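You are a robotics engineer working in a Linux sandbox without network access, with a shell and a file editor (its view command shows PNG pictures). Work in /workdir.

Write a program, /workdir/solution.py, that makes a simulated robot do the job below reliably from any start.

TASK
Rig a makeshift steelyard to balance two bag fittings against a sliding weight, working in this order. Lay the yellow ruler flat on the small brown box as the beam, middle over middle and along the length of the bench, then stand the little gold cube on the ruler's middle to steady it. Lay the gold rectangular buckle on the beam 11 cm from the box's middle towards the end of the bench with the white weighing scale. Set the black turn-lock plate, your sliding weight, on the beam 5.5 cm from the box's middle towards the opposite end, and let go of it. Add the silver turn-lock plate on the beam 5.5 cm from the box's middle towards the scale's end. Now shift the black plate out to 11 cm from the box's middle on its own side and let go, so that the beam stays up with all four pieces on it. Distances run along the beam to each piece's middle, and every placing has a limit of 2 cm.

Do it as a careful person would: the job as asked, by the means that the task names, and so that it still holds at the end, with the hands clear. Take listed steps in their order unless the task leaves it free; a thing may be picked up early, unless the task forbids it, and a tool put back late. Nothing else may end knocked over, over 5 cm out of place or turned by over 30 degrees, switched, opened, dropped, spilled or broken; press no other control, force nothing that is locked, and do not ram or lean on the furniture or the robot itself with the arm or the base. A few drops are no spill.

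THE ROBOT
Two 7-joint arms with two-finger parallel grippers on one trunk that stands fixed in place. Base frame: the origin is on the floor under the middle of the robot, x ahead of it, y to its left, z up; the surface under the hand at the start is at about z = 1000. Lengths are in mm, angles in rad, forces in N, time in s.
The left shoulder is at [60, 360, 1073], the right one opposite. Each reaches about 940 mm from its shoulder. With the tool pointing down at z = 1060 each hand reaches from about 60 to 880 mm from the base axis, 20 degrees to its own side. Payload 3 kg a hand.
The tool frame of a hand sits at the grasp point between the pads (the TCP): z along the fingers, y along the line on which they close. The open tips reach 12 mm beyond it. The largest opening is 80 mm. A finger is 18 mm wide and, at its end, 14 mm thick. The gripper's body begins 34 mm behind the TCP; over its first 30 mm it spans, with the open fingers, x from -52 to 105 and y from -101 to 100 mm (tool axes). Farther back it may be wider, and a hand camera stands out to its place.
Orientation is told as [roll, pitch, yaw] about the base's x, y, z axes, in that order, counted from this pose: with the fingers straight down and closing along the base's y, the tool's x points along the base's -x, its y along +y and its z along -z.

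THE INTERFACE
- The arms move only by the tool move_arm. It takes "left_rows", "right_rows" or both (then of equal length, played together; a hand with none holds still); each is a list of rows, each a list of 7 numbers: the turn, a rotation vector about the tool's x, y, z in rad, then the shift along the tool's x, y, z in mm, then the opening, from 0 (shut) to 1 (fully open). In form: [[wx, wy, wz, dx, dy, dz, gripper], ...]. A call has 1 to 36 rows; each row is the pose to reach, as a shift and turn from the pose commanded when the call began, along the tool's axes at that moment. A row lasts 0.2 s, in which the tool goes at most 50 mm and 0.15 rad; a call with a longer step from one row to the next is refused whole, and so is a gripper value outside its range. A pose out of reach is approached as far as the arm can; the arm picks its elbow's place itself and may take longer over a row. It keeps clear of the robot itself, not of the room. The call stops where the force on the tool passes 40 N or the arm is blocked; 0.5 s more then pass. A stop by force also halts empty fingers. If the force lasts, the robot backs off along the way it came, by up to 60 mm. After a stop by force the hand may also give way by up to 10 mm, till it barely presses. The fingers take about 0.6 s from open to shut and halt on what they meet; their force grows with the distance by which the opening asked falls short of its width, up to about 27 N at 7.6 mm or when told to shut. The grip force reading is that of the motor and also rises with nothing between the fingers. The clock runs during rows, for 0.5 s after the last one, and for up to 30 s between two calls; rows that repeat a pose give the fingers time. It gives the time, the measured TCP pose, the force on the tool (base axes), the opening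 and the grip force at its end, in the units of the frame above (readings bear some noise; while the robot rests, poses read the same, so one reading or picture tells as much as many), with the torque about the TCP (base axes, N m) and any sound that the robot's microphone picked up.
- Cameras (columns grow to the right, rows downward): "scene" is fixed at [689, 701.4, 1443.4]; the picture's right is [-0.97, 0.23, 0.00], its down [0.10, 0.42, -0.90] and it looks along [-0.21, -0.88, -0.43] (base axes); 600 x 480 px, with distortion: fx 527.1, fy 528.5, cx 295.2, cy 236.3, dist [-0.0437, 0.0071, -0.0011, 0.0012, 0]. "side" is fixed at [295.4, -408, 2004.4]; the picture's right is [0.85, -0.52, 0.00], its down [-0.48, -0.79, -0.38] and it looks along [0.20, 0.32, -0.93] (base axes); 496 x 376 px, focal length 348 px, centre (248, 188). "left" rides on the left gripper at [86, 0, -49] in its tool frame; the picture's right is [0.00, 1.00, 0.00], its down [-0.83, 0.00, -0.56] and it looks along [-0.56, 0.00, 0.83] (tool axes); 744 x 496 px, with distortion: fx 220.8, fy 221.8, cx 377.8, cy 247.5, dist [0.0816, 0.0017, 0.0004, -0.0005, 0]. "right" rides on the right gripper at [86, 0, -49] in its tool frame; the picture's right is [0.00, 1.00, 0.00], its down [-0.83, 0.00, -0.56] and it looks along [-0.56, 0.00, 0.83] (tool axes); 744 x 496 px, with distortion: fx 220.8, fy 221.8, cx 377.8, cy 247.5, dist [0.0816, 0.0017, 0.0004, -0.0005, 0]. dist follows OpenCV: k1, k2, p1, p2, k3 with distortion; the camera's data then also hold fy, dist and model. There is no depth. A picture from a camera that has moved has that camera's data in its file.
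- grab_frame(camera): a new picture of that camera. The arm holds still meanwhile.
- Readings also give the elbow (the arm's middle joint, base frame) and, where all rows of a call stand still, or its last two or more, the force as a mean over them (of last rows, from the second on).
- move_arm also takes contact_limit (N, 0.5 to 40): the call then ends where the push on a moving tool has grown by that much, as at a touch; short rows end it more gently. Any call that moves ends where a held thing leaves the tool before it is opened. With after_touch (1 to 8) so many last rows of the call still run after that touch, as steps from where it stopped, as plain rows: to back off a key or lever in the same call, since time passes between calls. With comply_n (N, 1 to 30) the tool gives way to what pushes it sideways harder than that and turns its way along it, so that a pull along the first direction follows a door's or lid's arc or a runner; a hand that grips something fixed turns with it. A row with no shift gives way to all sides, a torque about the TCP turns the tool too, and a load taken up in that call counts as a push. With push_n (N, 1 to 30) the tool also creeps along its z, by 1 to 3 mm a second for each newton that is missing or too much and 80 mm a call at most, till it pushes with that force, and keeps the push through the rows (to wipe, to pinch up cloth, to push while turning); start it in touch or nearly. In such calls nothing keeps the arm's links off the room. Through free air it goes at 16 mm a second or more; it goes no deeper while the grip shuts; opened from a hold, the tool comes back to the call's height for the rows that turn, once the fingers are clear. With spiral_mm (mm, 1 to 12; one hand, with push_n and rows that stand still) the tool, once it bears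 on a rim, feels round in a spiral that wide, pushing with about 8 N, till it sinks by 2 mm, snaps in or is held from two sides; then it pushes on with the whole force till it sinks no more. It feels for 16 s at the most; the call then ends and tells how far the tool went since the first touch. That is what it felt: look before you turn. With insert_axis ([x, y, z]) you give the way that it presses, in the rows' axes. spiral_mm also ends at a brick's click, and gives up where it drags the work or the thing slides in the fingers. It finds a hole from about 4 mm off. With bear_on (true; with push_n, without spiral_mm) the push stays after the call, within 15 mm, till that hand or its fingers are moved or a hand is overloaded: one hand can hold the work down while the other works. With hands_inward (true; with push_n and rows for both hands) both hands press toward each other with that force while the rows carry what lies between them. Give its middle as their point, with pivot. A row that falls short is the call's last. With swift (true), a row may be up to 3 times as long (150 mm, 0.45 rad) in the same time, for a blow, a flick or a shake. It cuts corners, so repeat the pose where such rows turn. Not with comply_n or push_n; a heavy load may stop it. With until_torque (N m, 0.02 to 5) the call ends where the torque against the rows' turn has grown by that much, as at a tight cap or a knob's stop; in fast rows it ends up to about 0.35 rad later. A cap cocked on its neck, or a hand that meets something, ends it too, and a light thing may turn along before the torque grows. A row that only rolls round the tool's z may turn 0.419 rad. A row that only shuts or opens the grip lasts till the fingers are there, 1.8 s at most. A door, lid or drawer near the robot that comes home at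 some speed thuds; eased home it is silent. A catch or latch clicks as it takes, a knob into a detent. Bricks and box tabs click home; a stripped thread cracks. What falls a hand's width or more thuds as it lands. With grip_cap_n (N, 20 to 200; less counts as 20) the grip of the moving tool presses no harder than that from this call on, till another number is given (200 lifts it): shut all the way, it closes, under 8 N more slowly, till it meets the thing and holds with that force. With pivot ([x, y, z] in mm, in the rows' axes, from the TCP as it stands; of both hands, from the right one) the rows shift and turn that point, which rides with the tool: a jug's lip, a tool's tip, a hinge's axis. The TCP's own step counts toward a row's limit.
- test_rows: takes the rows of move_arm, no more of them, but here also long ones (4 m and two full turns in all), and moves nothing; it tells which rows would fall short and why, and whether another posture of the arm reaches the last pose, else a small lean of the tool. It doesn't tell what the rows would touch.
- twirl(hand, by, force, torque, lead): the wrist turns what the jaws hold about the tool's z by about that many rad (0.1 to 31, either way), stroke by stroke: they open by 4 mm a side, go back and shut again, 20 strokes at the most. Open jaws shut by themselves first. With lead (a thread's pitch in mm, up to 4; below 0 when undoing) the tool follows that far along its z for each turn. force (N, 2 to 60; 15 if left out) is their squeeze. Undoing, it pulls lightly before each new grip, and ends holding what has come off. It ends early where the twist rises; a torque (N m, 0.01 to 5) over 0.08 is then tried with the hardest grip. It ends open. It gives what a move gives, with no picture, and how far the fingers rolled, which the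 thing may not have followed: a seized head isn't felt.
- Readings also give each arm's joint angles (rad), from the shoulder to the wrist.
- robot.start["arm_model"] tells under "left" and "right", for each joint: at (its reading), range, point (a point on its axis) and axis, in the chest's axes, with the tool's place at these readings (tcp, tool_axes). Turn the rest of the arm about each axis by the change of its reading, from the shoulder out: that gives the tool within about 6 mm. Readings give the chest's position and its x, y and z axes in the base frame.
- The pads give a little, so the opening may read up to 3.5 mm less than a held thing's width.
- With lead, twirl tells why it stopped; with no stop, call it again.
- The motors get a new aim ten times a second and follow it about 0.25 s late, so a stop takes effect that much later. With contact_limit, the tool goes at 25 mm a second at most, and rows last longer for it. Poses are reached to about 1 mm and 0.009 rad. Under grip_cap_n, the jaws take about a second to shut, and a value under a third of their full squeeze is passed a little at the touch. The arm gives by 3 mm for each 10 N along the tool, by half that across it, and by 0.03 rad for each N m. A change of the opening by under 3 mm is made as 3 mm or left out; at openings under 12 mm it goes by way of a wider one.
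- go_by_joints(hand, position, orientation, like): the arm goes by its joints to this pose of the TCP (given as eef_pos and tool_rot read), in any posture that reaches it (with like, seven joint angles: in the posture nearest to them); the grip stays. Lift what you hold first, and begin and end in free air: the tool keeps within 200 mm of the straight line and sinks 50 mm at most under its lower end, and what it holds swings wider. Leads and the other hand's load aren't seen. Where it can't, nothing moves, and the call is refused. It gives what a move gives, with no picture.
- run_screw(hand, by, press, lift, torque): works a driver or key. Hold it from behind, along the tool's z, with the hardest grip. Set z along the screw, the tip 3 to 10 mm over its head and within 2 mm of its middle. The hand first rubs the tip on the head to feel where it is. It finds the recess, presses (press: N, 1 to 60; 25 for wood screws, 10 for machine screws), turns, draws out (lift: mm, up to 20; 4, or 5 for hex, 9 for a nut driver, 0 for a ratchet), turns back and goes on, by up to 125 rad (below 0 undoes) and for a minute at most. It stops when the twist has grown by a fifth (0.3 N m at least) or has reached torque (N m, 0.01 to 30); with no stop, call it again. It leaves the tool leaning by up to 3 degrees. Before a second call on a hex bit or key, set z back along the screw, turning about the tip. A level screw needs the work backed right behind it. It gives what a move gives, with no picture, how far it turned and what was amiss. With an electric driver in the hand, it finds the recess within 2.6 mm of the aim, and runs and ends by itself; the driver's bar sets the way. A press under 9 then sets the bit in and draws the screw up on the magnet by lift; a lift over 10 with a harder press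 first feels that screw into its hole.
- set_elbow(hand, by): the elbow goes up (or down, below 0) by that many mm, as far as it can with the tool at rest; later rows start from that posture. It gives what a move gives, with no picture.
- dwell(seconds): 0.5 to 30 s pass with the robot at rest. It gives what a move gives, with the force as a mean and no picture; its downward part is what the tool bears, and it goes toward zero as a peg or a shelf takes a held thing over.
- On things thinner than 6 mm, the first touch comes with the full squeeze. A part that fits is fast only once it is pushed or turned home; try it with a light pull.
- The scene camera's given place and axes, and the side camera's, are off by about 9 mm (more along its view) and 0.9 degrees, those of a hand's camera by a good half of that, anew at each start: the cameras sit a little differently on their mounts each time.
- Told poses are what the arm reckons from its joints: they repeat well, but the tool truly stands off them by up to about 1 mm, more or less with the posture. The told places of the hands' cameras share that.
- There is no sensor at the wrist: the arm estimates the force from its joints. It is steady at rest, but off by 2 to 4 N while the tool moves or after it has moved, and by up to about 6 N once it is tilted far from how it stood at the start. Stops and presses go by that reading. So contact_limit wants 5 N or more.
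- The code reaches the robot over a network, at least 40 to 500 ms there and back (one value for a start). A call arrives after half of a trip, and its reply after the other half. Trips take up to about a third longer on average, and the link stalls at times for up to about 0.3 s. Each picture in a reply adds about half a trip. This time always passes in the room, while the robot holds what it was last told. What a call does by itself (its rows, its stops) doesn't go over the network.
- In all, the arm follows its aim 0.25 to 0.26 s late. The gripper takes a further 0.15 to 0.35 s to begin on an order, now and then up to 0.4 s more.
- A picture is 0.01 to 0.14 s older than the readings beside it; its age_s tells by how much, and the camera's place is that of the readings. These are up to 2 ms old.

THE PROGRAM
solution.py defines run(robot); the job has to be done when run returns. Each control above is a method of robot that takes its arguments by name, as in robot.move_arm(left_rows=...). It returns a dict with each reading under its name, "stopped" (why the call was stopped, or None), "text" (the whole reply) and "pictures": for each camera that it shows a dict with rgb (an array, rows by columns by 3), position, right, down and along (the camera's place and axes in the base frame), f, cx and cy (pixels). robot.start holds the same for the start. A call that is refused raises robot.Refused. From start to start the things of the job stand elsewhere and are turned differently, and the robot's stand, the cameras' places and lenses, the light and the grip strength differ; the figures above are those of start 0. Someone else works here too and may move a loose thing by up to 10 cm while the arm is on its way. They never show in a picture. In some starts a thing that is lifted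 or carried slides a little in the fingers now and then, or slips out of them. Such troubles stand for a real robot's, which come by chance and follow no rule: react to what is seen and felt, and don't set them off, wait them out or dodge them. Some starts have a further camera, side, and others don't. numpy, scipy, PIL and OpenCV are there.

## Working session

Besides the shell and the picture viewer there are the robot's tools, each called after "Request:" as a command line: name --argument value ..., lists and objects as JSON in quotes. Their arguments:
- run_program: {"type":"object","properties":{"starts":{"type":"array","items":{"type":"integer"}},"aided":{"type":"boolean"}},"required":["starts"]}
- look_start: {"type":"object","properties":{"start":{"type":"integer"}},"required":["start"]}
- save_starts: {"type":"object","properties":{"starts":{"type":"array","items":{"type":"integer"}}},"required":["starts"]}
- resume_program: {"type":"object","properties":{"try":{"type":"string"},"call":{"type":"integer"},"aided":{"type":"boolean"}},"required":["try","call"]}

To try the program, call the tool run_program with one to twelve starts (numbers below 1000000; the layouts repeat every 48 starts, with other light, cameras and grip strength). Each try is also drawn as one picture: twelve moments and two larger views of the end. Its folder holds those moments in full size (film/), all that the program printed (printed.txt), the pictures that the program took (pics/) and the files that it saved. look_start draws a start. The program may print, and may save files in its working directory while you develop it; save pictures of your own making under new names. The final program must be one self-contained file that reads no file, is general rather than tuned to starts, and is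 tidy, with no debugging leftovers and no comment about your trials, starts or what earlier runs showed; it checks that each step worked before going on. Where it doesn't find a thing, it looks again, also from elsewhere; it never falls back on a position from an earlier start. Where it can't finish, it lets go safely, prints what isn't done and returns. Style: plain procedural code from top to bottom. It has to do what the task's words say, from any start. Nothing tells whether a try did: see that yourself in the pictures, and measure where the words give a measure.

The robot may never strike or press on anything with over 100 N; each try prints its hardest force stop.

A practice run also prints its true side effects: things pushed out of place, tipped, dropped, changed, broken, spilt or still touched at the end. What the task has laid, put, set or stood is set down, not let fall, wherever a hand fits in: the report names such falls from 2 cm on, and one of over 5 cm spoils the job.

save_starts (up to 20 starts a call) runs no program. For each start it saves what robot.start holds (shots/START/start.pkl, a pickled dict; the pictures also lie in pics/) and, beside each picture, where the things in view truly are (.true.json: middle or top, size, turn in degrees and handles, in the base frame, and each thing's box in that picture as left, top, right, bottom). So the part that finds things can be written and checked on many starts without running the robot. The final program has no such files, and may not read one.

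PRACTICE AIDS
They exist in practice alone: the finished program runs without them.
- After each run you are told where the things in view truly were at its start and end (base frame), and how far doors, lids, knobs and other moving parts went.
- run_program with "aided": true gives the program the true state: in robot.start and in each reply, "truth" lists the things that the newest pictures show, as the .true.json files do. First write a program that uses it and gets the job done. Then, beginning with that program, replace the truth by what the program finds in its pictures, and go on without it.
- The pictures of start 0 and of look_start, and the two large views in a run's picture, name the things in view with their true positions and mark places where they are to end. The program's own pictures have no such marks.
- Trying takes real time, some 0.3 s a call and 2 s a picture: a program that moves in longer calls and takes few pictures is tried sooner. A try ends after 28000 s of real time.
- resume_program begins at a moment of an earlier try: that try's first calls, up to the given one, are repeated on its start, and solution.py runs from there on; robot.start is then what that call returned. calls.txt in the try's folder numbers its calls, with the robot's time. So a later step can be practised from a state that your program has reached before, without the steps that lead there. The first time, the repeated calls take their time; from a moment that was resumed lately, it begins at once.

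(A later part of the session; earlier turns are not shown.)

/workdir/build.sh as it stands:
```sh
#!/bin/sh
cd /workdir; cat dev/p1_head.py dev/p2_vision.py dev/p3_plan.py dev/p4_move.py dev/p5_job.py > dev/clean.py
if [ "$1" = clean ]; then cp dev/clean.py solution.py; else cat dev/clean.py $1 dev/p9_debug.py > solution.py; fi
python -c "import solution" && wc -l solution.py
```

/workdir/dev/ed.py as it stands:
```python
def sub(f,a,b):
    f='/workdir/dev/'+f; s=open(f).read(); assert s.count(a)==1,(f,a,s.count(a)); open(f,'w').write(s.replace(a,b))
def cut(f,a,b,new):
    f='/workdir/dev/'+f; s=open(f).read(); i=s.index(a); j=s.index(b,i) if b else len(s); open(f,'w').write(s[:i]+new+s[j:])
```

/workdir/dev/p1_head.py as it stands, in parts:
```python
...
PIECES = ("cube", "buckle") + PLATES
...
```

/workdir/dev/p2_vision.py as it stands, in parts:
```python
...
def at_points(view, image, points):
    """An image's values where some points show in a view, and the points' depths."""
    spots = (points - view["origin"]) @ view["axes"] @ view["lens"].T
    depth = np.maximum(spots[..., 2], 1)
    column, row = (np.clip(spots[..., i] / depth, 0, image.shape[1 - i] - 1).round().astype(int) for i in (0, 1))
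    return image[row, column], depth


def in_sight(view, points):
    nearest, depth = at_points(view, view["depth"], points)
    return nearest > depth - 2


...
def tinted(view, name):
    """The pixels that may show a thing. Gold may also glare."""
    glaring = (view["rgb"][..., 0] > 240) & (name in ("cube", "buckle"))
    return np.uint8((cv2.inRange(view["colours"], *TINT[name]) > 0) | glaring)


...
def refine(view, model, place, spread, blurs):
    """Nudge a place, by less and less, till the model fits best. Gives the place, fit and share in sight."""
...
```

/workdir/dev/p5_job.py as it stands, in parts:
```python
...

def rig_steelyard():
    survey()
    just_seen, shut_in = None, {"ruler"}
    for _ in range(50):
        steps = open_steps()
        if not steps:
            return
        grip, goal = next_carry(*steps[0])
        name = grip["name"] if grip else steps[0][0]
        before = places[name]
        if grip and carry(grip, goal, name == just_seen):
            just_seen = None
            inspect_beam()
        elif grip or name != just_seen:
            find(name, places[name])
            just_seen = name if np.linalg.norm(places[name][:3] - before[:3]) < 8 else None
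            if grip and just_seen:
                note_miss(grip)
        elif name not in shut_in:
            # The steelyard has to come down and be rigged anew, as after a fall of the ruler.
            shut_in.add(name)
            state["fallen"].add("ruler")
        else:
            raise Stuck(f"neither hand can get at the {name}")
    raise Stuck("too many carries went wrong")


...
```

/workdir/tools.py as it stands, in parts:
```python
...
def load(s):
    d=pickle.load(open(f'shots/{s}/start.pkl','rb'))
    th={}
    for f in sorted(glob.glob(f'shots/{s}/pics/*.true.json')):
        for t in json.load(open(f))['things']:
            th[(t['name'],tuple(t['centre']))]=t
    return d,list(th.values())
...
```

```bash
cd /workdir && sed -n 8,22p runs/026_start20/dbg.txt | cut -c1-200; grep -n -A8 "116.6 PLAN" runs/026_start27/dbg.txt | cut -c1-200; grep -A14 "240.2 PLAN" runs/026_start27/dbg.txt | cut -c1-200
```

```text
  83.4      #10 see black plate (640 249 1000 y90) err 0 -1 0 a0 fit 0.59 0.2s
  83.4 PLAN 0s ruler 0 -> ruler right turn 0 lean 0 off 0 lift 0 [ 719.4   -2.9 1070.     1.6]
  92.7      #11 see ruler (583 -235 1000 y90) err 0 6 0 a1 fit 0.72 0.6s
 101.1      #12 see ruler NONE fit 0.00 0.5s
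 103.6   pick True w 33.0 h 0.5 ruler (583 -239 1000 y90) err 0 2 0 a1
 112.0    DRIFT True right [-2.06  1.29 -0.1   0.    0.  ]
 113.2      #13 see box NONE fit 0.00 0.2s
 113.2    release ruler (719 -3 1071 y90) err -1 1 0 a0 ruler tilt 0.0
 116.7   set True
 121.2      #14 see box (721 1 1000 y90) err 1 1 0 a1 fit 0.59 0.3s
 121.2      #14 see ruler (721 -2 1070 y90) err 1 2 0 a0 fit 0.57 0.8s
 121.2 PLAN 0s cube 0 -> cube right turn 270 lean 0 off 0 lift 4 [ 721.4    0.8 1073.     1.6]
 126.9      #15 see cube (808 -298 1000 y81) err 0 0 0 a2 fit 0.60 0.1s
 133.7   pick True w 21.8 h 0.5 cube (808 -298 1000 y81) err 0 0 0 a0
 141.5    release cube (721 1 1074 y90) err 0 1 -1 a-1 ruler tilt 0.0
9: 116.6 PLAN 0s ruler 0 -> ruler right turn 180 lean 0 off -20 lift 0 [ 720.1   49.5 1070.     4.7]
10- 128.8      #11 see ruler (586 -411 1000 y89) err 0 1 0 a0 fit 0.75 0.6s
11- 138.6      #12 see ruler NONE fit 0.00 0.4s
12- 144.7   pick False w 51.0  ruler (586 -413 1000 y89) err -85 44 0 a0 BIG
13- 144.7   FIND ruler [ 586. -413. 1000.] true [ 671 -457 1000    0]
14- 149.1      #13 see ruler (670 -457 1000 y90) err -1 0 0 a1 fit 0.73 5.4s
15- 157.2      #14 see ruler (670 -457 1000 y90) err -1 0 0 a0 fit 0.76 4.5s
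16- 157.2 PLAN 0s ruler 0 -> ruler right turn 180 lean 0 off -20 lift 0 [ 720.1   49.5 1070.     4.7]
17- 167.3      #15 see ruler (671 -456 1000 y90) err 0 1 0 a0 fit 0.75 0.4s
 240.2 PLAN 2s buckle 110 -> None 
 240.2   FIND buckle [ 736.  144. 1000.] true [ 739  144 1000    0]
 252.3    DRIFT True right [-2.1   2.    0.2  -0.   -0.01]
 261.1      #22 see buckle NONE fit 0.00 2.4s
 269.1    DRIFT True left [ 1.08  1.6  -1.4   0.01 -0.  ]
 270.8      #23 see buckle NONE fit 0.00 2.0s
 279.7      #24 see buckle NONE fit 0.00 2.6s
 279.7      #24 see buckle NONE fit 0.00 0.0s
 285.9      #25 see buckle (739 144 1000 y101) err 0 0 0 a0 fit 0.58 2.7s
 290.8      #26 see buckle (738 143 1000 y101) err -1 -1 0 a1 fit 0.63 1.5s
 290.8 PLAN 2s buckle 110 -> None 
 290.8 PLAN 6s ruler 0 -> cube left turn 270 lean 0 off 0 lift 4 [ 539.    50.1 1000.     1.6]
 306.8      #27 see cube (722 49 1073 y89) err 0 -1 0 a0 fit 0.60 0.3s
 314.0   pick True w 21.8 h 0.5 cube (722 49 1073 y89) err 0 0 0 a0
 320.6    release cube (539 50 1001 y90) err 1 0 0 a0 ruler tilt 0.0
```

```bash
cd /workdir && ./build.sh clean && awk 'length>120{print FILENAME":"FNR": "$0}' dev/p[1-5]_*.py; python - <<'E'
import ast,re,collections
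src=open('solution.py').read(); t=ast.parse(src)
uses=collections.Counter(n.id for n in ast.walk(t) if isinstance(n,ast.Name) and isinstance(n.ctx,ast.Load))
for n in t.body:
    names=[n.name] if isinstance(n,(ast.FunctionDef,ast.ClassDef)) else [x.id for tg in getattr(n,'targets',[]) for x in ast.walk(tg) if isinstance(x,ast.Name)]
    for k in names:
        if not uses[k]: print('unused',k)
    if isinstance(n,ast.FunctionDef):
        st={x.id for x in ast.walk(n) if isinstance(x,ast.Name) and isinstance(x.ctx,ast.Store)}|{a.arg for a in n.args.args}
        ld={x.id for x in ast.walk(n) if isinstance(x,ast.Name) and isinstance(x.ctx,ast.Load)}
        if st-ld-{'_'}: print(n.name,st-ld-{'_'})
print(collections.Counter(re.findall(r'state\["([a-z ]+)"\]',src)))
print(collections.Counter(re.findall(r'(?:grip|held|giver|taker)\["([a-z ]+)"\]',src)))
E
```

```text
1194 solution.py
dev/p2_vision.py:209:         place, fit, seen = refine(view, fine, start, spread, (blur, min(blur, 2)) * (1 + sloping) + (1.3, 0.8, 0.8, 0.8))
dev/p2_vision.py:264:     return np.uint8(np.any([at_points(view, tinted(view, name), cells)[0] & in_sight(view, cells) for view in views], 0))
dev/p2_vision.py:292:     taken = cv2.morphologyEx(np.uint8(taken), cv2.MORPH_OPEN, cv2.getStructuringElement(cv2.MORPH_ELLIPSE, (17, 17))) > 0
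dev/p5_job.py:355:         print(f"Not finished, as {reason}. Not done:", ", ".join(f"{name} at {distance} mm" for name, distance in steps))
unused run
Counter({'aim': 21, 'along': 12, 'held': 7, 'fallen': 6, 'opening': 6, 'reply': 5, 'turnovers': 4, 'bare': 3, 'axes': 3, 'cast': 3, 'top': 2, 'front': 2, 'ends': 2, 'scale side': 2, 'misses': 2, 'hand': 2, 'mounts': 1})
Counter({'hand': 21, 'turn': 7, 'name': 7, 'offset': 6, 'opening': 6, 'cost': 5, 'height': 5, 'lean': 5, 'width': 5, 'depth': 1, 'fingers': 1, 'skin': 1, 'lift': 1})
```

```bash
cd /workdir && python - <<'E'
exec(open('dev/ed.py').read())
sub('p2_vision.py','''        place, fit, seen = refine(view, fine, start, spread, (blur, min(blur, 2)) * (1 + sloping) + (1.3, 0.8, 0.8, 0.8))
''','''        blurs = (blur, min(blur, 2)) * (1 + sloping) + (1.3, 0.8, 0.8, 0.8)
        place, fit, seen = refine(view, fine, start, spread, blurs)
''')
sub('p2_vision.py','''    return np.uint8(np.any([at_points(view, tinted(view, name), cells)[0] & in_sight(view, cells) for view in views], 0))
''','''    shown = [at_points(view, tinted(view, name), cells)[0] & in_sight(view, cells) for view in views]
    return np.uint8(np.any(shown, 0))
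''')
sub('p2_vision.py','''    taken = cv2.morphologyEx(np.uint8(taken), cv2.MORPH_OPEN, cv2.getStructuringElement(cv2.MORPH_ELLIPSE, (17, 17))) > 0
''','''    disc = cv2.getStructuringElement(cv2.MORPH_ELLIPSE, (17, 17))
    taken = cv2.morphologyEx(np.uint8(taken), cv2.MORPH_OPEN, disc) > 0
''')
sub('p5_job.py','''        print(f"Not finished, as {reason}. Not done:", ", ".join(f"{name} at {distance} mm" for name, distance in steps))
''','''        undone = ", ".join(f"{name} at {distance} mm" for name, distance in steps)
        print(f"Not finished, as {reason}. Not done: {undone}.")
''')
sub('p5_job.py','just_seen, shut_in = None, {"ruler"}','just_seen, shut_in = None, set()')
sub('p5_job.py','elif name not in shut_in:','elif name in PIECES and name not in shut_in:')
sub('p5_job.py','def rig_steelyard():\n','def rig_steelyard():\n    """Carry one thing after another, each time for the first step that the last look showed as not done."""\n')
import pickle,glob,numpy as np
C=[]
for f in glob.glob('shots/*/start.pkl'):
    s=pickle.load(open(f,'rb')); C.append(np.r_[s['chest position'],np.ravel(s['chest axes'])[:3],s['left_eef_pos'],s['right_eef_pos'],s['left_tool_rot'],s['right_tool_rot']])
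C=np.array(C); np.set_printoptions(suppress=True,precision=3,linewidth=200); print(len(C)); print(C.min(0)); print(C.max(0))
E
./build.sh clean
```

```text
40
[  -0.1     -0.3   1072.7      1.      -0.       0.     458.3     95.7   1203.4    430.3   -376.3   1214.      -0.003   -0.002   -0.006   -0.002   -0.002   -0.005]
[   0.3      0.3   1073.2      1.       0.       0.     641.6    374.5   1310.9    641.3    -88.3   1309.4      0.004    0.002    0.003    0.003    0.002    0.004]
1199 solution.py
```

Request:
run_program --starts '[77,83,101,107,116,119]'

```text
start 77: the program ran to its end; ended at 394 s after 160 calls; force stops 0; side effects: none; picture: runs/027_start77/film.png
truly, at the start (base frame, mm): ruler middle [389.0, -231.0, 1001.0], turned -90.0 degrees; small brown box middle [570.0, 0.0, 1035.0], turned -90.0 degrees; letter die middle [702.0, -52.0, 1011.0], turned 147.0 degrees; buckle middle [611.0, 256.0, 1002.0], turned -34.0 degrees; turn-lock plate middle [490.0, 250.0, 1008.0], turned -90.0 degrees; turn-lock plate middle [410.0, 10.0, 1008.0], turned -90.0 degrees; counting scale tare key middle [453.0, 538.0, 1050.0], slid to -0.0 (shut 0.0, open 2.0); eyelet box middle [635.0, 650.0, 1170.0], turned -87.0 degrees; sample key middle [453.0, 566.0, 1050.0], slid to -0.0 (shut 0.0, open 2.0); order sheet middle [870.0, -270.0, 1000.0], its own corners [[792.0, -435.0, 1000.0], [999.0, -398.0, 1000.0], [948.0, -106.0, 1000.0], [741.0, -142.0, 1000.0]], 100% lying open; zip stop box middle [635.0, 650.0, 1126.0], turned -93.0 degrees; counting scale pan middle [608.0, 670.0, 1099.0], slid to 0.5 (shut -2.0, open 12.0)
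truly, at the end (base frame, mm): ruler middle [571.0, -7.0, 1071.0], turned -90.0 degrees; small brown box middle [570.0, 0.0, 1035.0], turned -90.0 degrees; letter die middle [573.0, 1.0, 1084.0], turned -90.0 degrees; buckle middle [572.0, 109.0, 1075.0], turned -89.0 degrees; turn-lock plate middle [572.0, -111.0, 1081.0], turned -90.0 degrees; turn-lock plate middle [573.0, 56.0, 1081.0], turned -90.0 degrees; eyelet box middle [635.0, 650.0, 1170.0], turned -87.0 degrees; zip stop box middle [635.0, 650.0, 1126.0], turned -93.0 degrees; counting scale pan middle [608.0, 670.0, 1099.0], slid to 0.5 (shut -2.0, open 12.0); parcel tape roll middle [520.0, -750.0, 1072.0], turned 91.0 degrees; counting scale middle [580.0, 670.0, 1040.0], turned -90.0 degrees; parcel tape roll middle [520.0, -750.0, 1024.0], turned 37.0 degrees; parcel tape roll middle [671.0, -721.0, 1072.0], turned -71.0 degrees; lid middle [670.0, -830.0, 1222.0], turned -90.0 degrees; parcel tape roll middle [670.0, -721.0, 1024.0], turned -82.0 degrees
truly, parts that move: counting scale tare key slides from 0 (shut) to 2 (open) mm: -0 at the start, -0 to -0 on the way, -0 at the end; sample key slides from 0 (shut) to 2 (open) mm: -0 at the start, -0 to -0 on the way, -0 at the end; counting scale pan slides from -2 (shut) to 12 (open) mm: 0.5 at the start, 0.5 to 0.5 on the way, 0.5 at the end
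Done: the beam is up with all four pieces in their places.

start 83: the program ran to its end; ended at 272 s after 116 calls; force stops 0; side effects: none; picture: runs/027_start83/film.png
truly, at the start (base frame, mm): ruler middle [833.0, -205.0, 1001.0], turned -90.0 degrees; small brown box middle [720.0, 0.0, 1035.0], turned -90.0 degrees; letter die middle [749.0, -321.0, 1011.0], turned 145.0 degrees; buckle middle [559.0, 210.0, 1002.0], turned 66.0 degrees; turn-lock plate middle [640.0, 250.0, 1008.0], turned -90.0 degrees; turn-lock plate middle [560.0, 10.0, 1008.0], turned -90.0 degrees; counting scale tare key middle [603.0, 538.0, 1050.0], slid to -0.0 (shut 0.0, open 2.0); sample key middle [603.0, 566.0, 1050.0], slid to -0.0 (shut 0.0, open 2.0)
truly, at the end (base frame, mm): ruler middle [720.0, -1.0, 1071.0], turned -90.0 degrees; small brown box middle [720.0, 0.0, 1035.0], turned -90.0 degrees; letter die middle [719.0, -1.0, 1084.0], turned 180.0 degrees; buckle middle [718.0, 110.0, 1075.0], turned 90.0 degrees; turn-lock plate middle [719.0, -111.0, 1081.0], turned -91.0 degrees; turn-lock plate middle [720.0, 54.0, 1081.0], turned -90.0 degrees; counting scale tare key middle [603.0, 538.0, 1050.0], slid to -0.0 (shut 0.0, open 2.0); sample key middle [603.0, 566.0, 1050.0], slid to -0.0 (shut 0.0, open 2.0); parcel tape roll middle [670.0, -750.0, 1072.0], turned 91.0 degrees; eyelet box middle [785.0, 650.0, 1170.0], turned -87.0 degrees; counting scale pan middle [758.0, 670.0, 1099.0], slid to 0.5 (shut -2.0, open 12.0); zip stop box middle [785.0, 650.0, 1126.0], turned -93.0 degrees; parcel tape roll middle [670.0, -750.0, 1024.0], turned 37.0 degrees
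truly, parts that move: counting scale tare key slides from 0 (shut) to 2 (open) mm: -0 at the start, -0 to -0 on the way, -0 at the end; sample key slides from 0 (shut) to 2 (open) mm: -0 at the start, -0 to -0 on the way, -0 at the end; counting scale pan slides from -2 (shut) to 12 (open) mm: 0.5 at the start, 0.5 to 0.5 on the way, 0.5 at the end
Done: the beam is up with all four pieces in their places.

start 101: the program ran to its end; ended at 384 s after 180 calls; force stops 0; side effects: none; picture: runs/027_start101/film.png
truly, at the start (base frame, mm): ruler middle [668.0, -412.0, 1001.0], turned -90.0 degrees; small brown box middle [720.0, 50.0, 1035.0], turned -90.0 degrees; letter die middle [530.0, -81.0, 1011.0], turned 172.0 degrees; buckle middle [689.0, 130.0, 1002.0], turned -179.0 degrees; turn-lock plate middle [640.0, 300.0, 1008.0], turned -90.0 degrees; turn-lock plate middle [560.0, 60.0, 1008.0], turned -90.0 degrees; counting scale tare key middle [603.0, 588.0, 1050.0], slid to -0.0 (shut 0.0, open 2.0)
truly, at the end (base frame, mm): ruler middle [722.0, 53.0, 1071.0], turned 90.0 degrees; small brown box middle [720.0, 50.0, 1035.0], turned -90.0 degrees; letter die middle [724.0, 50.0, 1084.0], turned 180.0 degrees; buckle middle [722.0, 160.0, 1075.0], turned 90.0 degrees; turn-lock plate middle [724.0, -59.0, 1081.0], turned -90.0 degrees; turn-lock plate middle [724.0, 107.0, 1081.0], turned -90.0 degrees; parcel tape roll middle [670.0, -700.0, 1072.0], turned 91.0 degrees; parcel tape roll middle [670.0, -700.0, 1024.0], turned 37.0 degrees; eyelet box middle [785.0, 700.0, 1170.0], turned -87.0 degrees
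truly, parts that move: counting scale tare key slides from 0 (shut) to 2 (open) mm: -0 at the start, -0 to -0 on the way, -0 at the end; sample key slides from 0 (shut) to 2 (open) mm: -0 at the start, -0 to -0 on the way, -0 at the end; counting scale pan slides from -2 (shut) to 12 (open) mm: 0.5 at the start, 0.5 to 0.5 on the way, 0.5 at the end
Done: the beam is up with all four pieces in their places.

start 107: the program ran to its end; ended at 334 s after 121 calls; force stops 0; side effects: none; picture: runs/027_start107/film.png
truly, at the start (base frame, mm): ruler middle [618.0, -243.0, 1001.0], turned -90.0 degrees; small brown box middle [570.0, 100.0, 1035.0], turned -90.0 degrees; letter die middle [688.0, -307.0, 1011.0], turned 176.0 degrees; buckle middle [547.0, 354.0, 1002.0], turned -153.0 degrees; turn-lock plate middle [490.0, 350.0, 1008.0], turned -90.0 degrees; turn-lock plate middle [410.0, 110.0, 1008.0], turned -90.0 degrees; counting scale tare key middle [453.0, 638.0, 1050.0], slid to -0.0 (shut 0.0, open 2.0)
truly, at the end (base frame, mm): ruler middle [569.0, 98.0, 1071.0], turned -89.0 degrees; small brown box middle [570.0, 100.0, 1035.0], turned -90.0 degrees; letter die middle [569.0, 101.0, 1084.0], turned -179.0 degrees; buckle middle [567.0, 211.0, 1075.0], turned -89.0 degrees; turn-lock plate middle [571.0, -11.0, 1081.0], turned -90.0 degrees; turn-lock plate middle [568.0, 155.0, 1081.0], turned -89.0 degrees; counting scale tare key middle [453.0, 638.0, 1050.0], slid to -0.0 (shut 0.0, open 2.0); parcel tape roll middle [520.0, -650.0, 1072.0], turned 91.0 degrees; parcel tape roll middle [520.0, -650.0, 1024.0], turned 37.0 degrees; lid middle [670.0, -730.0, 1222.0], turned -90.0 degrees; eyelet box middle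 [635.0, 750.0, 1170.0], turned -87.0 degrees; parcel tape roll middle [671.0, -621.0, 1072.0], turned -71.0 degrees; zip stop box middle [635.0, 750.0, 1126.0], turned -93.0 degrees; small tape roll middle [450.0, -821.0, 1081.0], turned -90.0 degrees; counting scale pan middle [608.0, 770.0, 1099.0], slid to 0.5 (shut -2.0, open 12.0); steel flask middle [670.0, -730.0, 1116.0], turned -90.0 degrees
truly, parts that move: counting scale tare key slides from 0 (shut) to 2 (open) mm: -0 at the start, -0 to -0 on the way, -0 at the end; sample key slides from 0 (shut) to 2 (open) mm: -0 at the start, -0 to -0 on the way, -0 at the end; counting scale pan slides from -2 (shut) to 12 (open) mm: 0.5 at the start, 0.5 to 0.5 on the way, 0.5 at the end
Done: the beam is up with all four pieces in their places.

start 116: the program ran to its end; ended at 311 s after 118 calls; force stops 0; side effects: none; picture: runs/027_start116/film.png
truly, at the start (base frame, mm): ruler middle [583.0, -241.0, 1001.0], turned -90.0 degrees; small brown box middle [720.0, 0.0, 1035.0], turned -90.0 degrees; letter die middle [808.0, -298.0, 1011.0], turned -100.0 degrees; buckle middle [554.0, 173.0, 1002.0], turned 164.0 degrees; turn-lock plate middle [640.0, 250.0, 1008.0], turned -90.0 degrees; turn-lock plate middle [560.0, 10.0, 1008.0], turned -90.0 degrees; counting scale tare key middle [603.0, 538.0, 1050.0], slid to -0.0 (shut 0.0, open 2.0); sample key middle [603.0, 566.0, 1050.0], slid to -0.0 (shut 0.0, open 2.0); eyelet box middle [785.0, 650.0, 1170.0], turned -87.0 degrees; zip stop box middle [785.0, 650.0, 1126.0], turned -93.0 degrees; counting scale pan middle [758.0, 670.0, 1099.0], slid to 0.5 (shut -2.0, open 12.0); counting scale middle [730.0,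 670.0, 1040.0], turned -90.0 degrees
truly, at the end (base frame, mm): ruler middle [721.0, 0.0, 1071.0], turned -90.0 degrees; small brown box middle [720.0, 0.0, 1035.0], turned -90.0 degrees; letter die middle [722.0, 0.0, 1084.0], turned -89.0 degrees; buckle middle [720.0, 111.0, 1075.0], turned 89.0 degrees; turn-lock plate middle [723.0, -110.0, 1081.0], turned -90.0 degrees; turn-lock plate middle [721.0, 57.0, 1081.0], turned -90.0 degrees; parcel tape roll middle [670.0, -750.0, 1072.0], turned 91.0 degrees; parcel tape roll middle [670.0, -750.0, 1024.0], turned 37.0 degrees
truly, parts that move: counting scale tare key slides from 0 (shut) to 2 (open) mm: -0 at the start, -0 to -0 on the way, -0 at the end; sample key slides from 0 (shut) to 2 (open) mm: -0 at the start, -0 to -0 on the way, -0 at the end; counting scale pan slides from -2 (shut) to 12 (open) mm: 0.5 at the start, 0.5 to 0.5 on the way, 0.5 at the end
Done: the beam is up with all four pieces in their places.

start 119: the program ran to its end; ended at 370 s after 148 calls; force stops 0; side effects: none; picture: runs/027_start119/film.png
truly, at the start (base frame, mm): ruler middle [479.0, -239.0, 1001.0], turned -90.0 degrees; small brown box middle [670.0, 0.0, 1035.0], turned -90.0 degrees; letter die middle [645.0, -339.0, 1011.0], turned 54.0 degrees; buckle middle [594.0, 84.0, 1002.0], turned 66.0 degrees; turn-lock plate middle [590.0, 250.0, 1008.0], turned -90.0 degrees; turn-lock plate middle [510.0, 10.0, 1008.0], turned -90.0 degrees; counting scale tare key middle [553.0, 538.0, 1050.0], slid to -0.0 (shut 0.0, open 2.0); sample key middle [553.0, 566.0, 1050.0], slid to -0.0 (shut 0.0, open 2.0)
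truly, at the end (base frame, mm): ruler middle [670.0, 3.0, 1071.0], turned -90.0 degrees; small brown box middle [670.0, 0.0, 1035.0], turned -90.0 degrees; letter die middle [671.0, 0.0, 1084.0], turned 90.0 degrees; buckle middle [670.0, 109.0, 1075.0], turned 90.0 degrees; turn-lock plate middle [672.0, -111.0, 1081.0], turned -90.0 degrees; turn-lock plate middle [672.0, 57.0, 1081.0], turned -90.0 degrees; parcel tape roll middle [620.0, -750.0, 1072.0], turned 91.0 degrees; parcel tape roll middle [620.0, -750.0, 1024.0], turned 37.0 degrees
truly, parts that move: counting scale tare key slides from 0 (shut) to 2 (open) mm: -0 at the start, -0 to -0 on the way, -0 at the end; sample key slides from 0 (shut) to 2 (open) mm: -0 at the start, -0 to -0 on the way, -0 at the end; counting scale pan slides from -2 (shut) to 12 (open) mm: 0.5 at the start, 0.5 to 0.5 on the way, 0.5 at the end
Done: the beam is up with all four pieces in their places.
```

View /workdir/runs/027_start77/film.png

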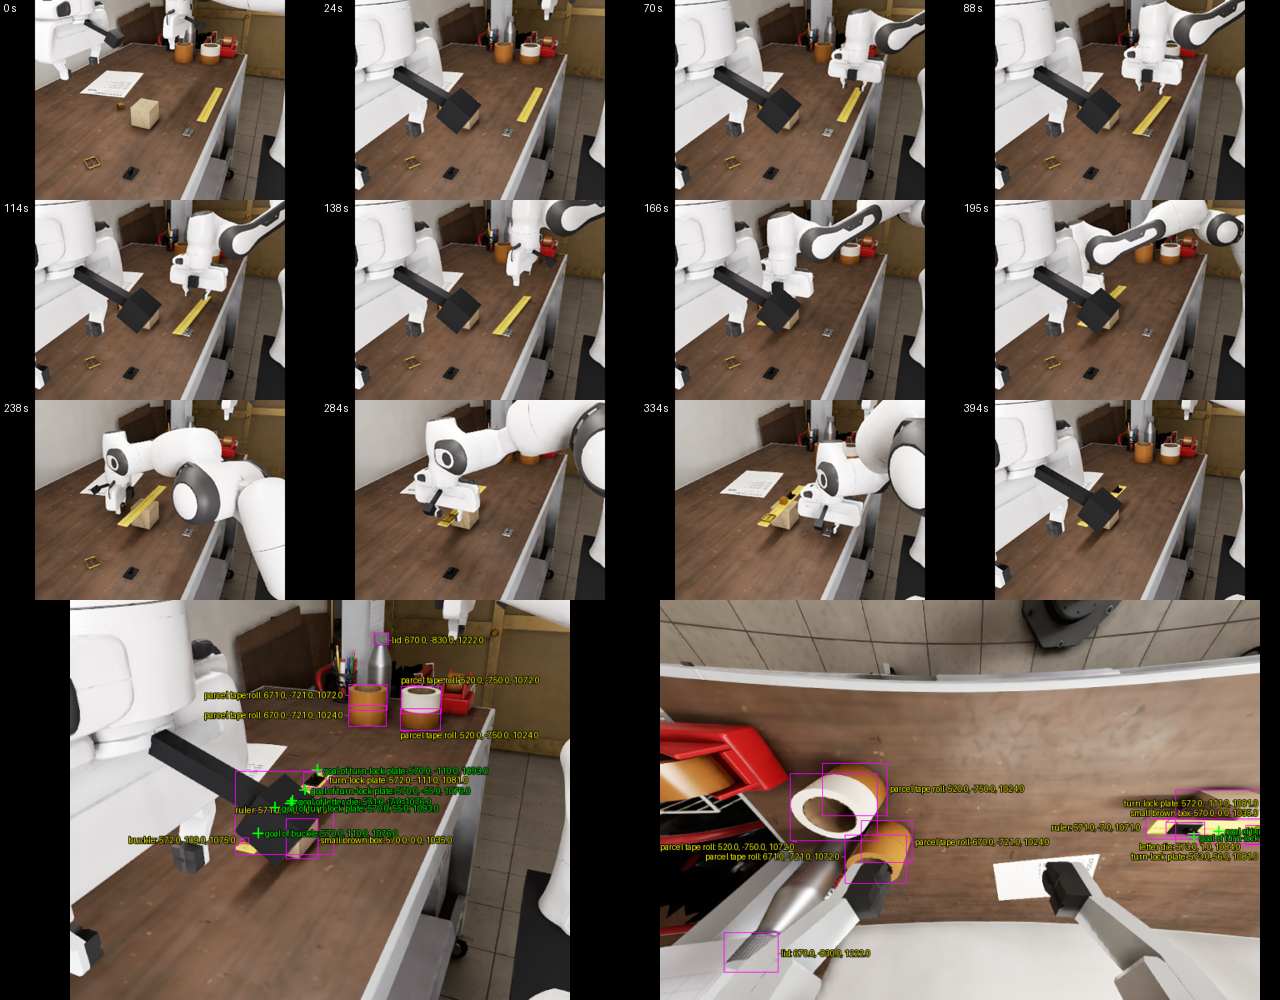

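```bash
cd /workdir && cp solution.py dev/final_027.py && rm -rf dev_backup_027 && mkdir dev_backup_027 && cp dev/p[1-9]_*.py dev_backup_027/ && ./build.sh && df -h /workdir | tail -1
```

```text
1266 solution.py
/dev/vda        252G  7.2G   75G   9% /
```

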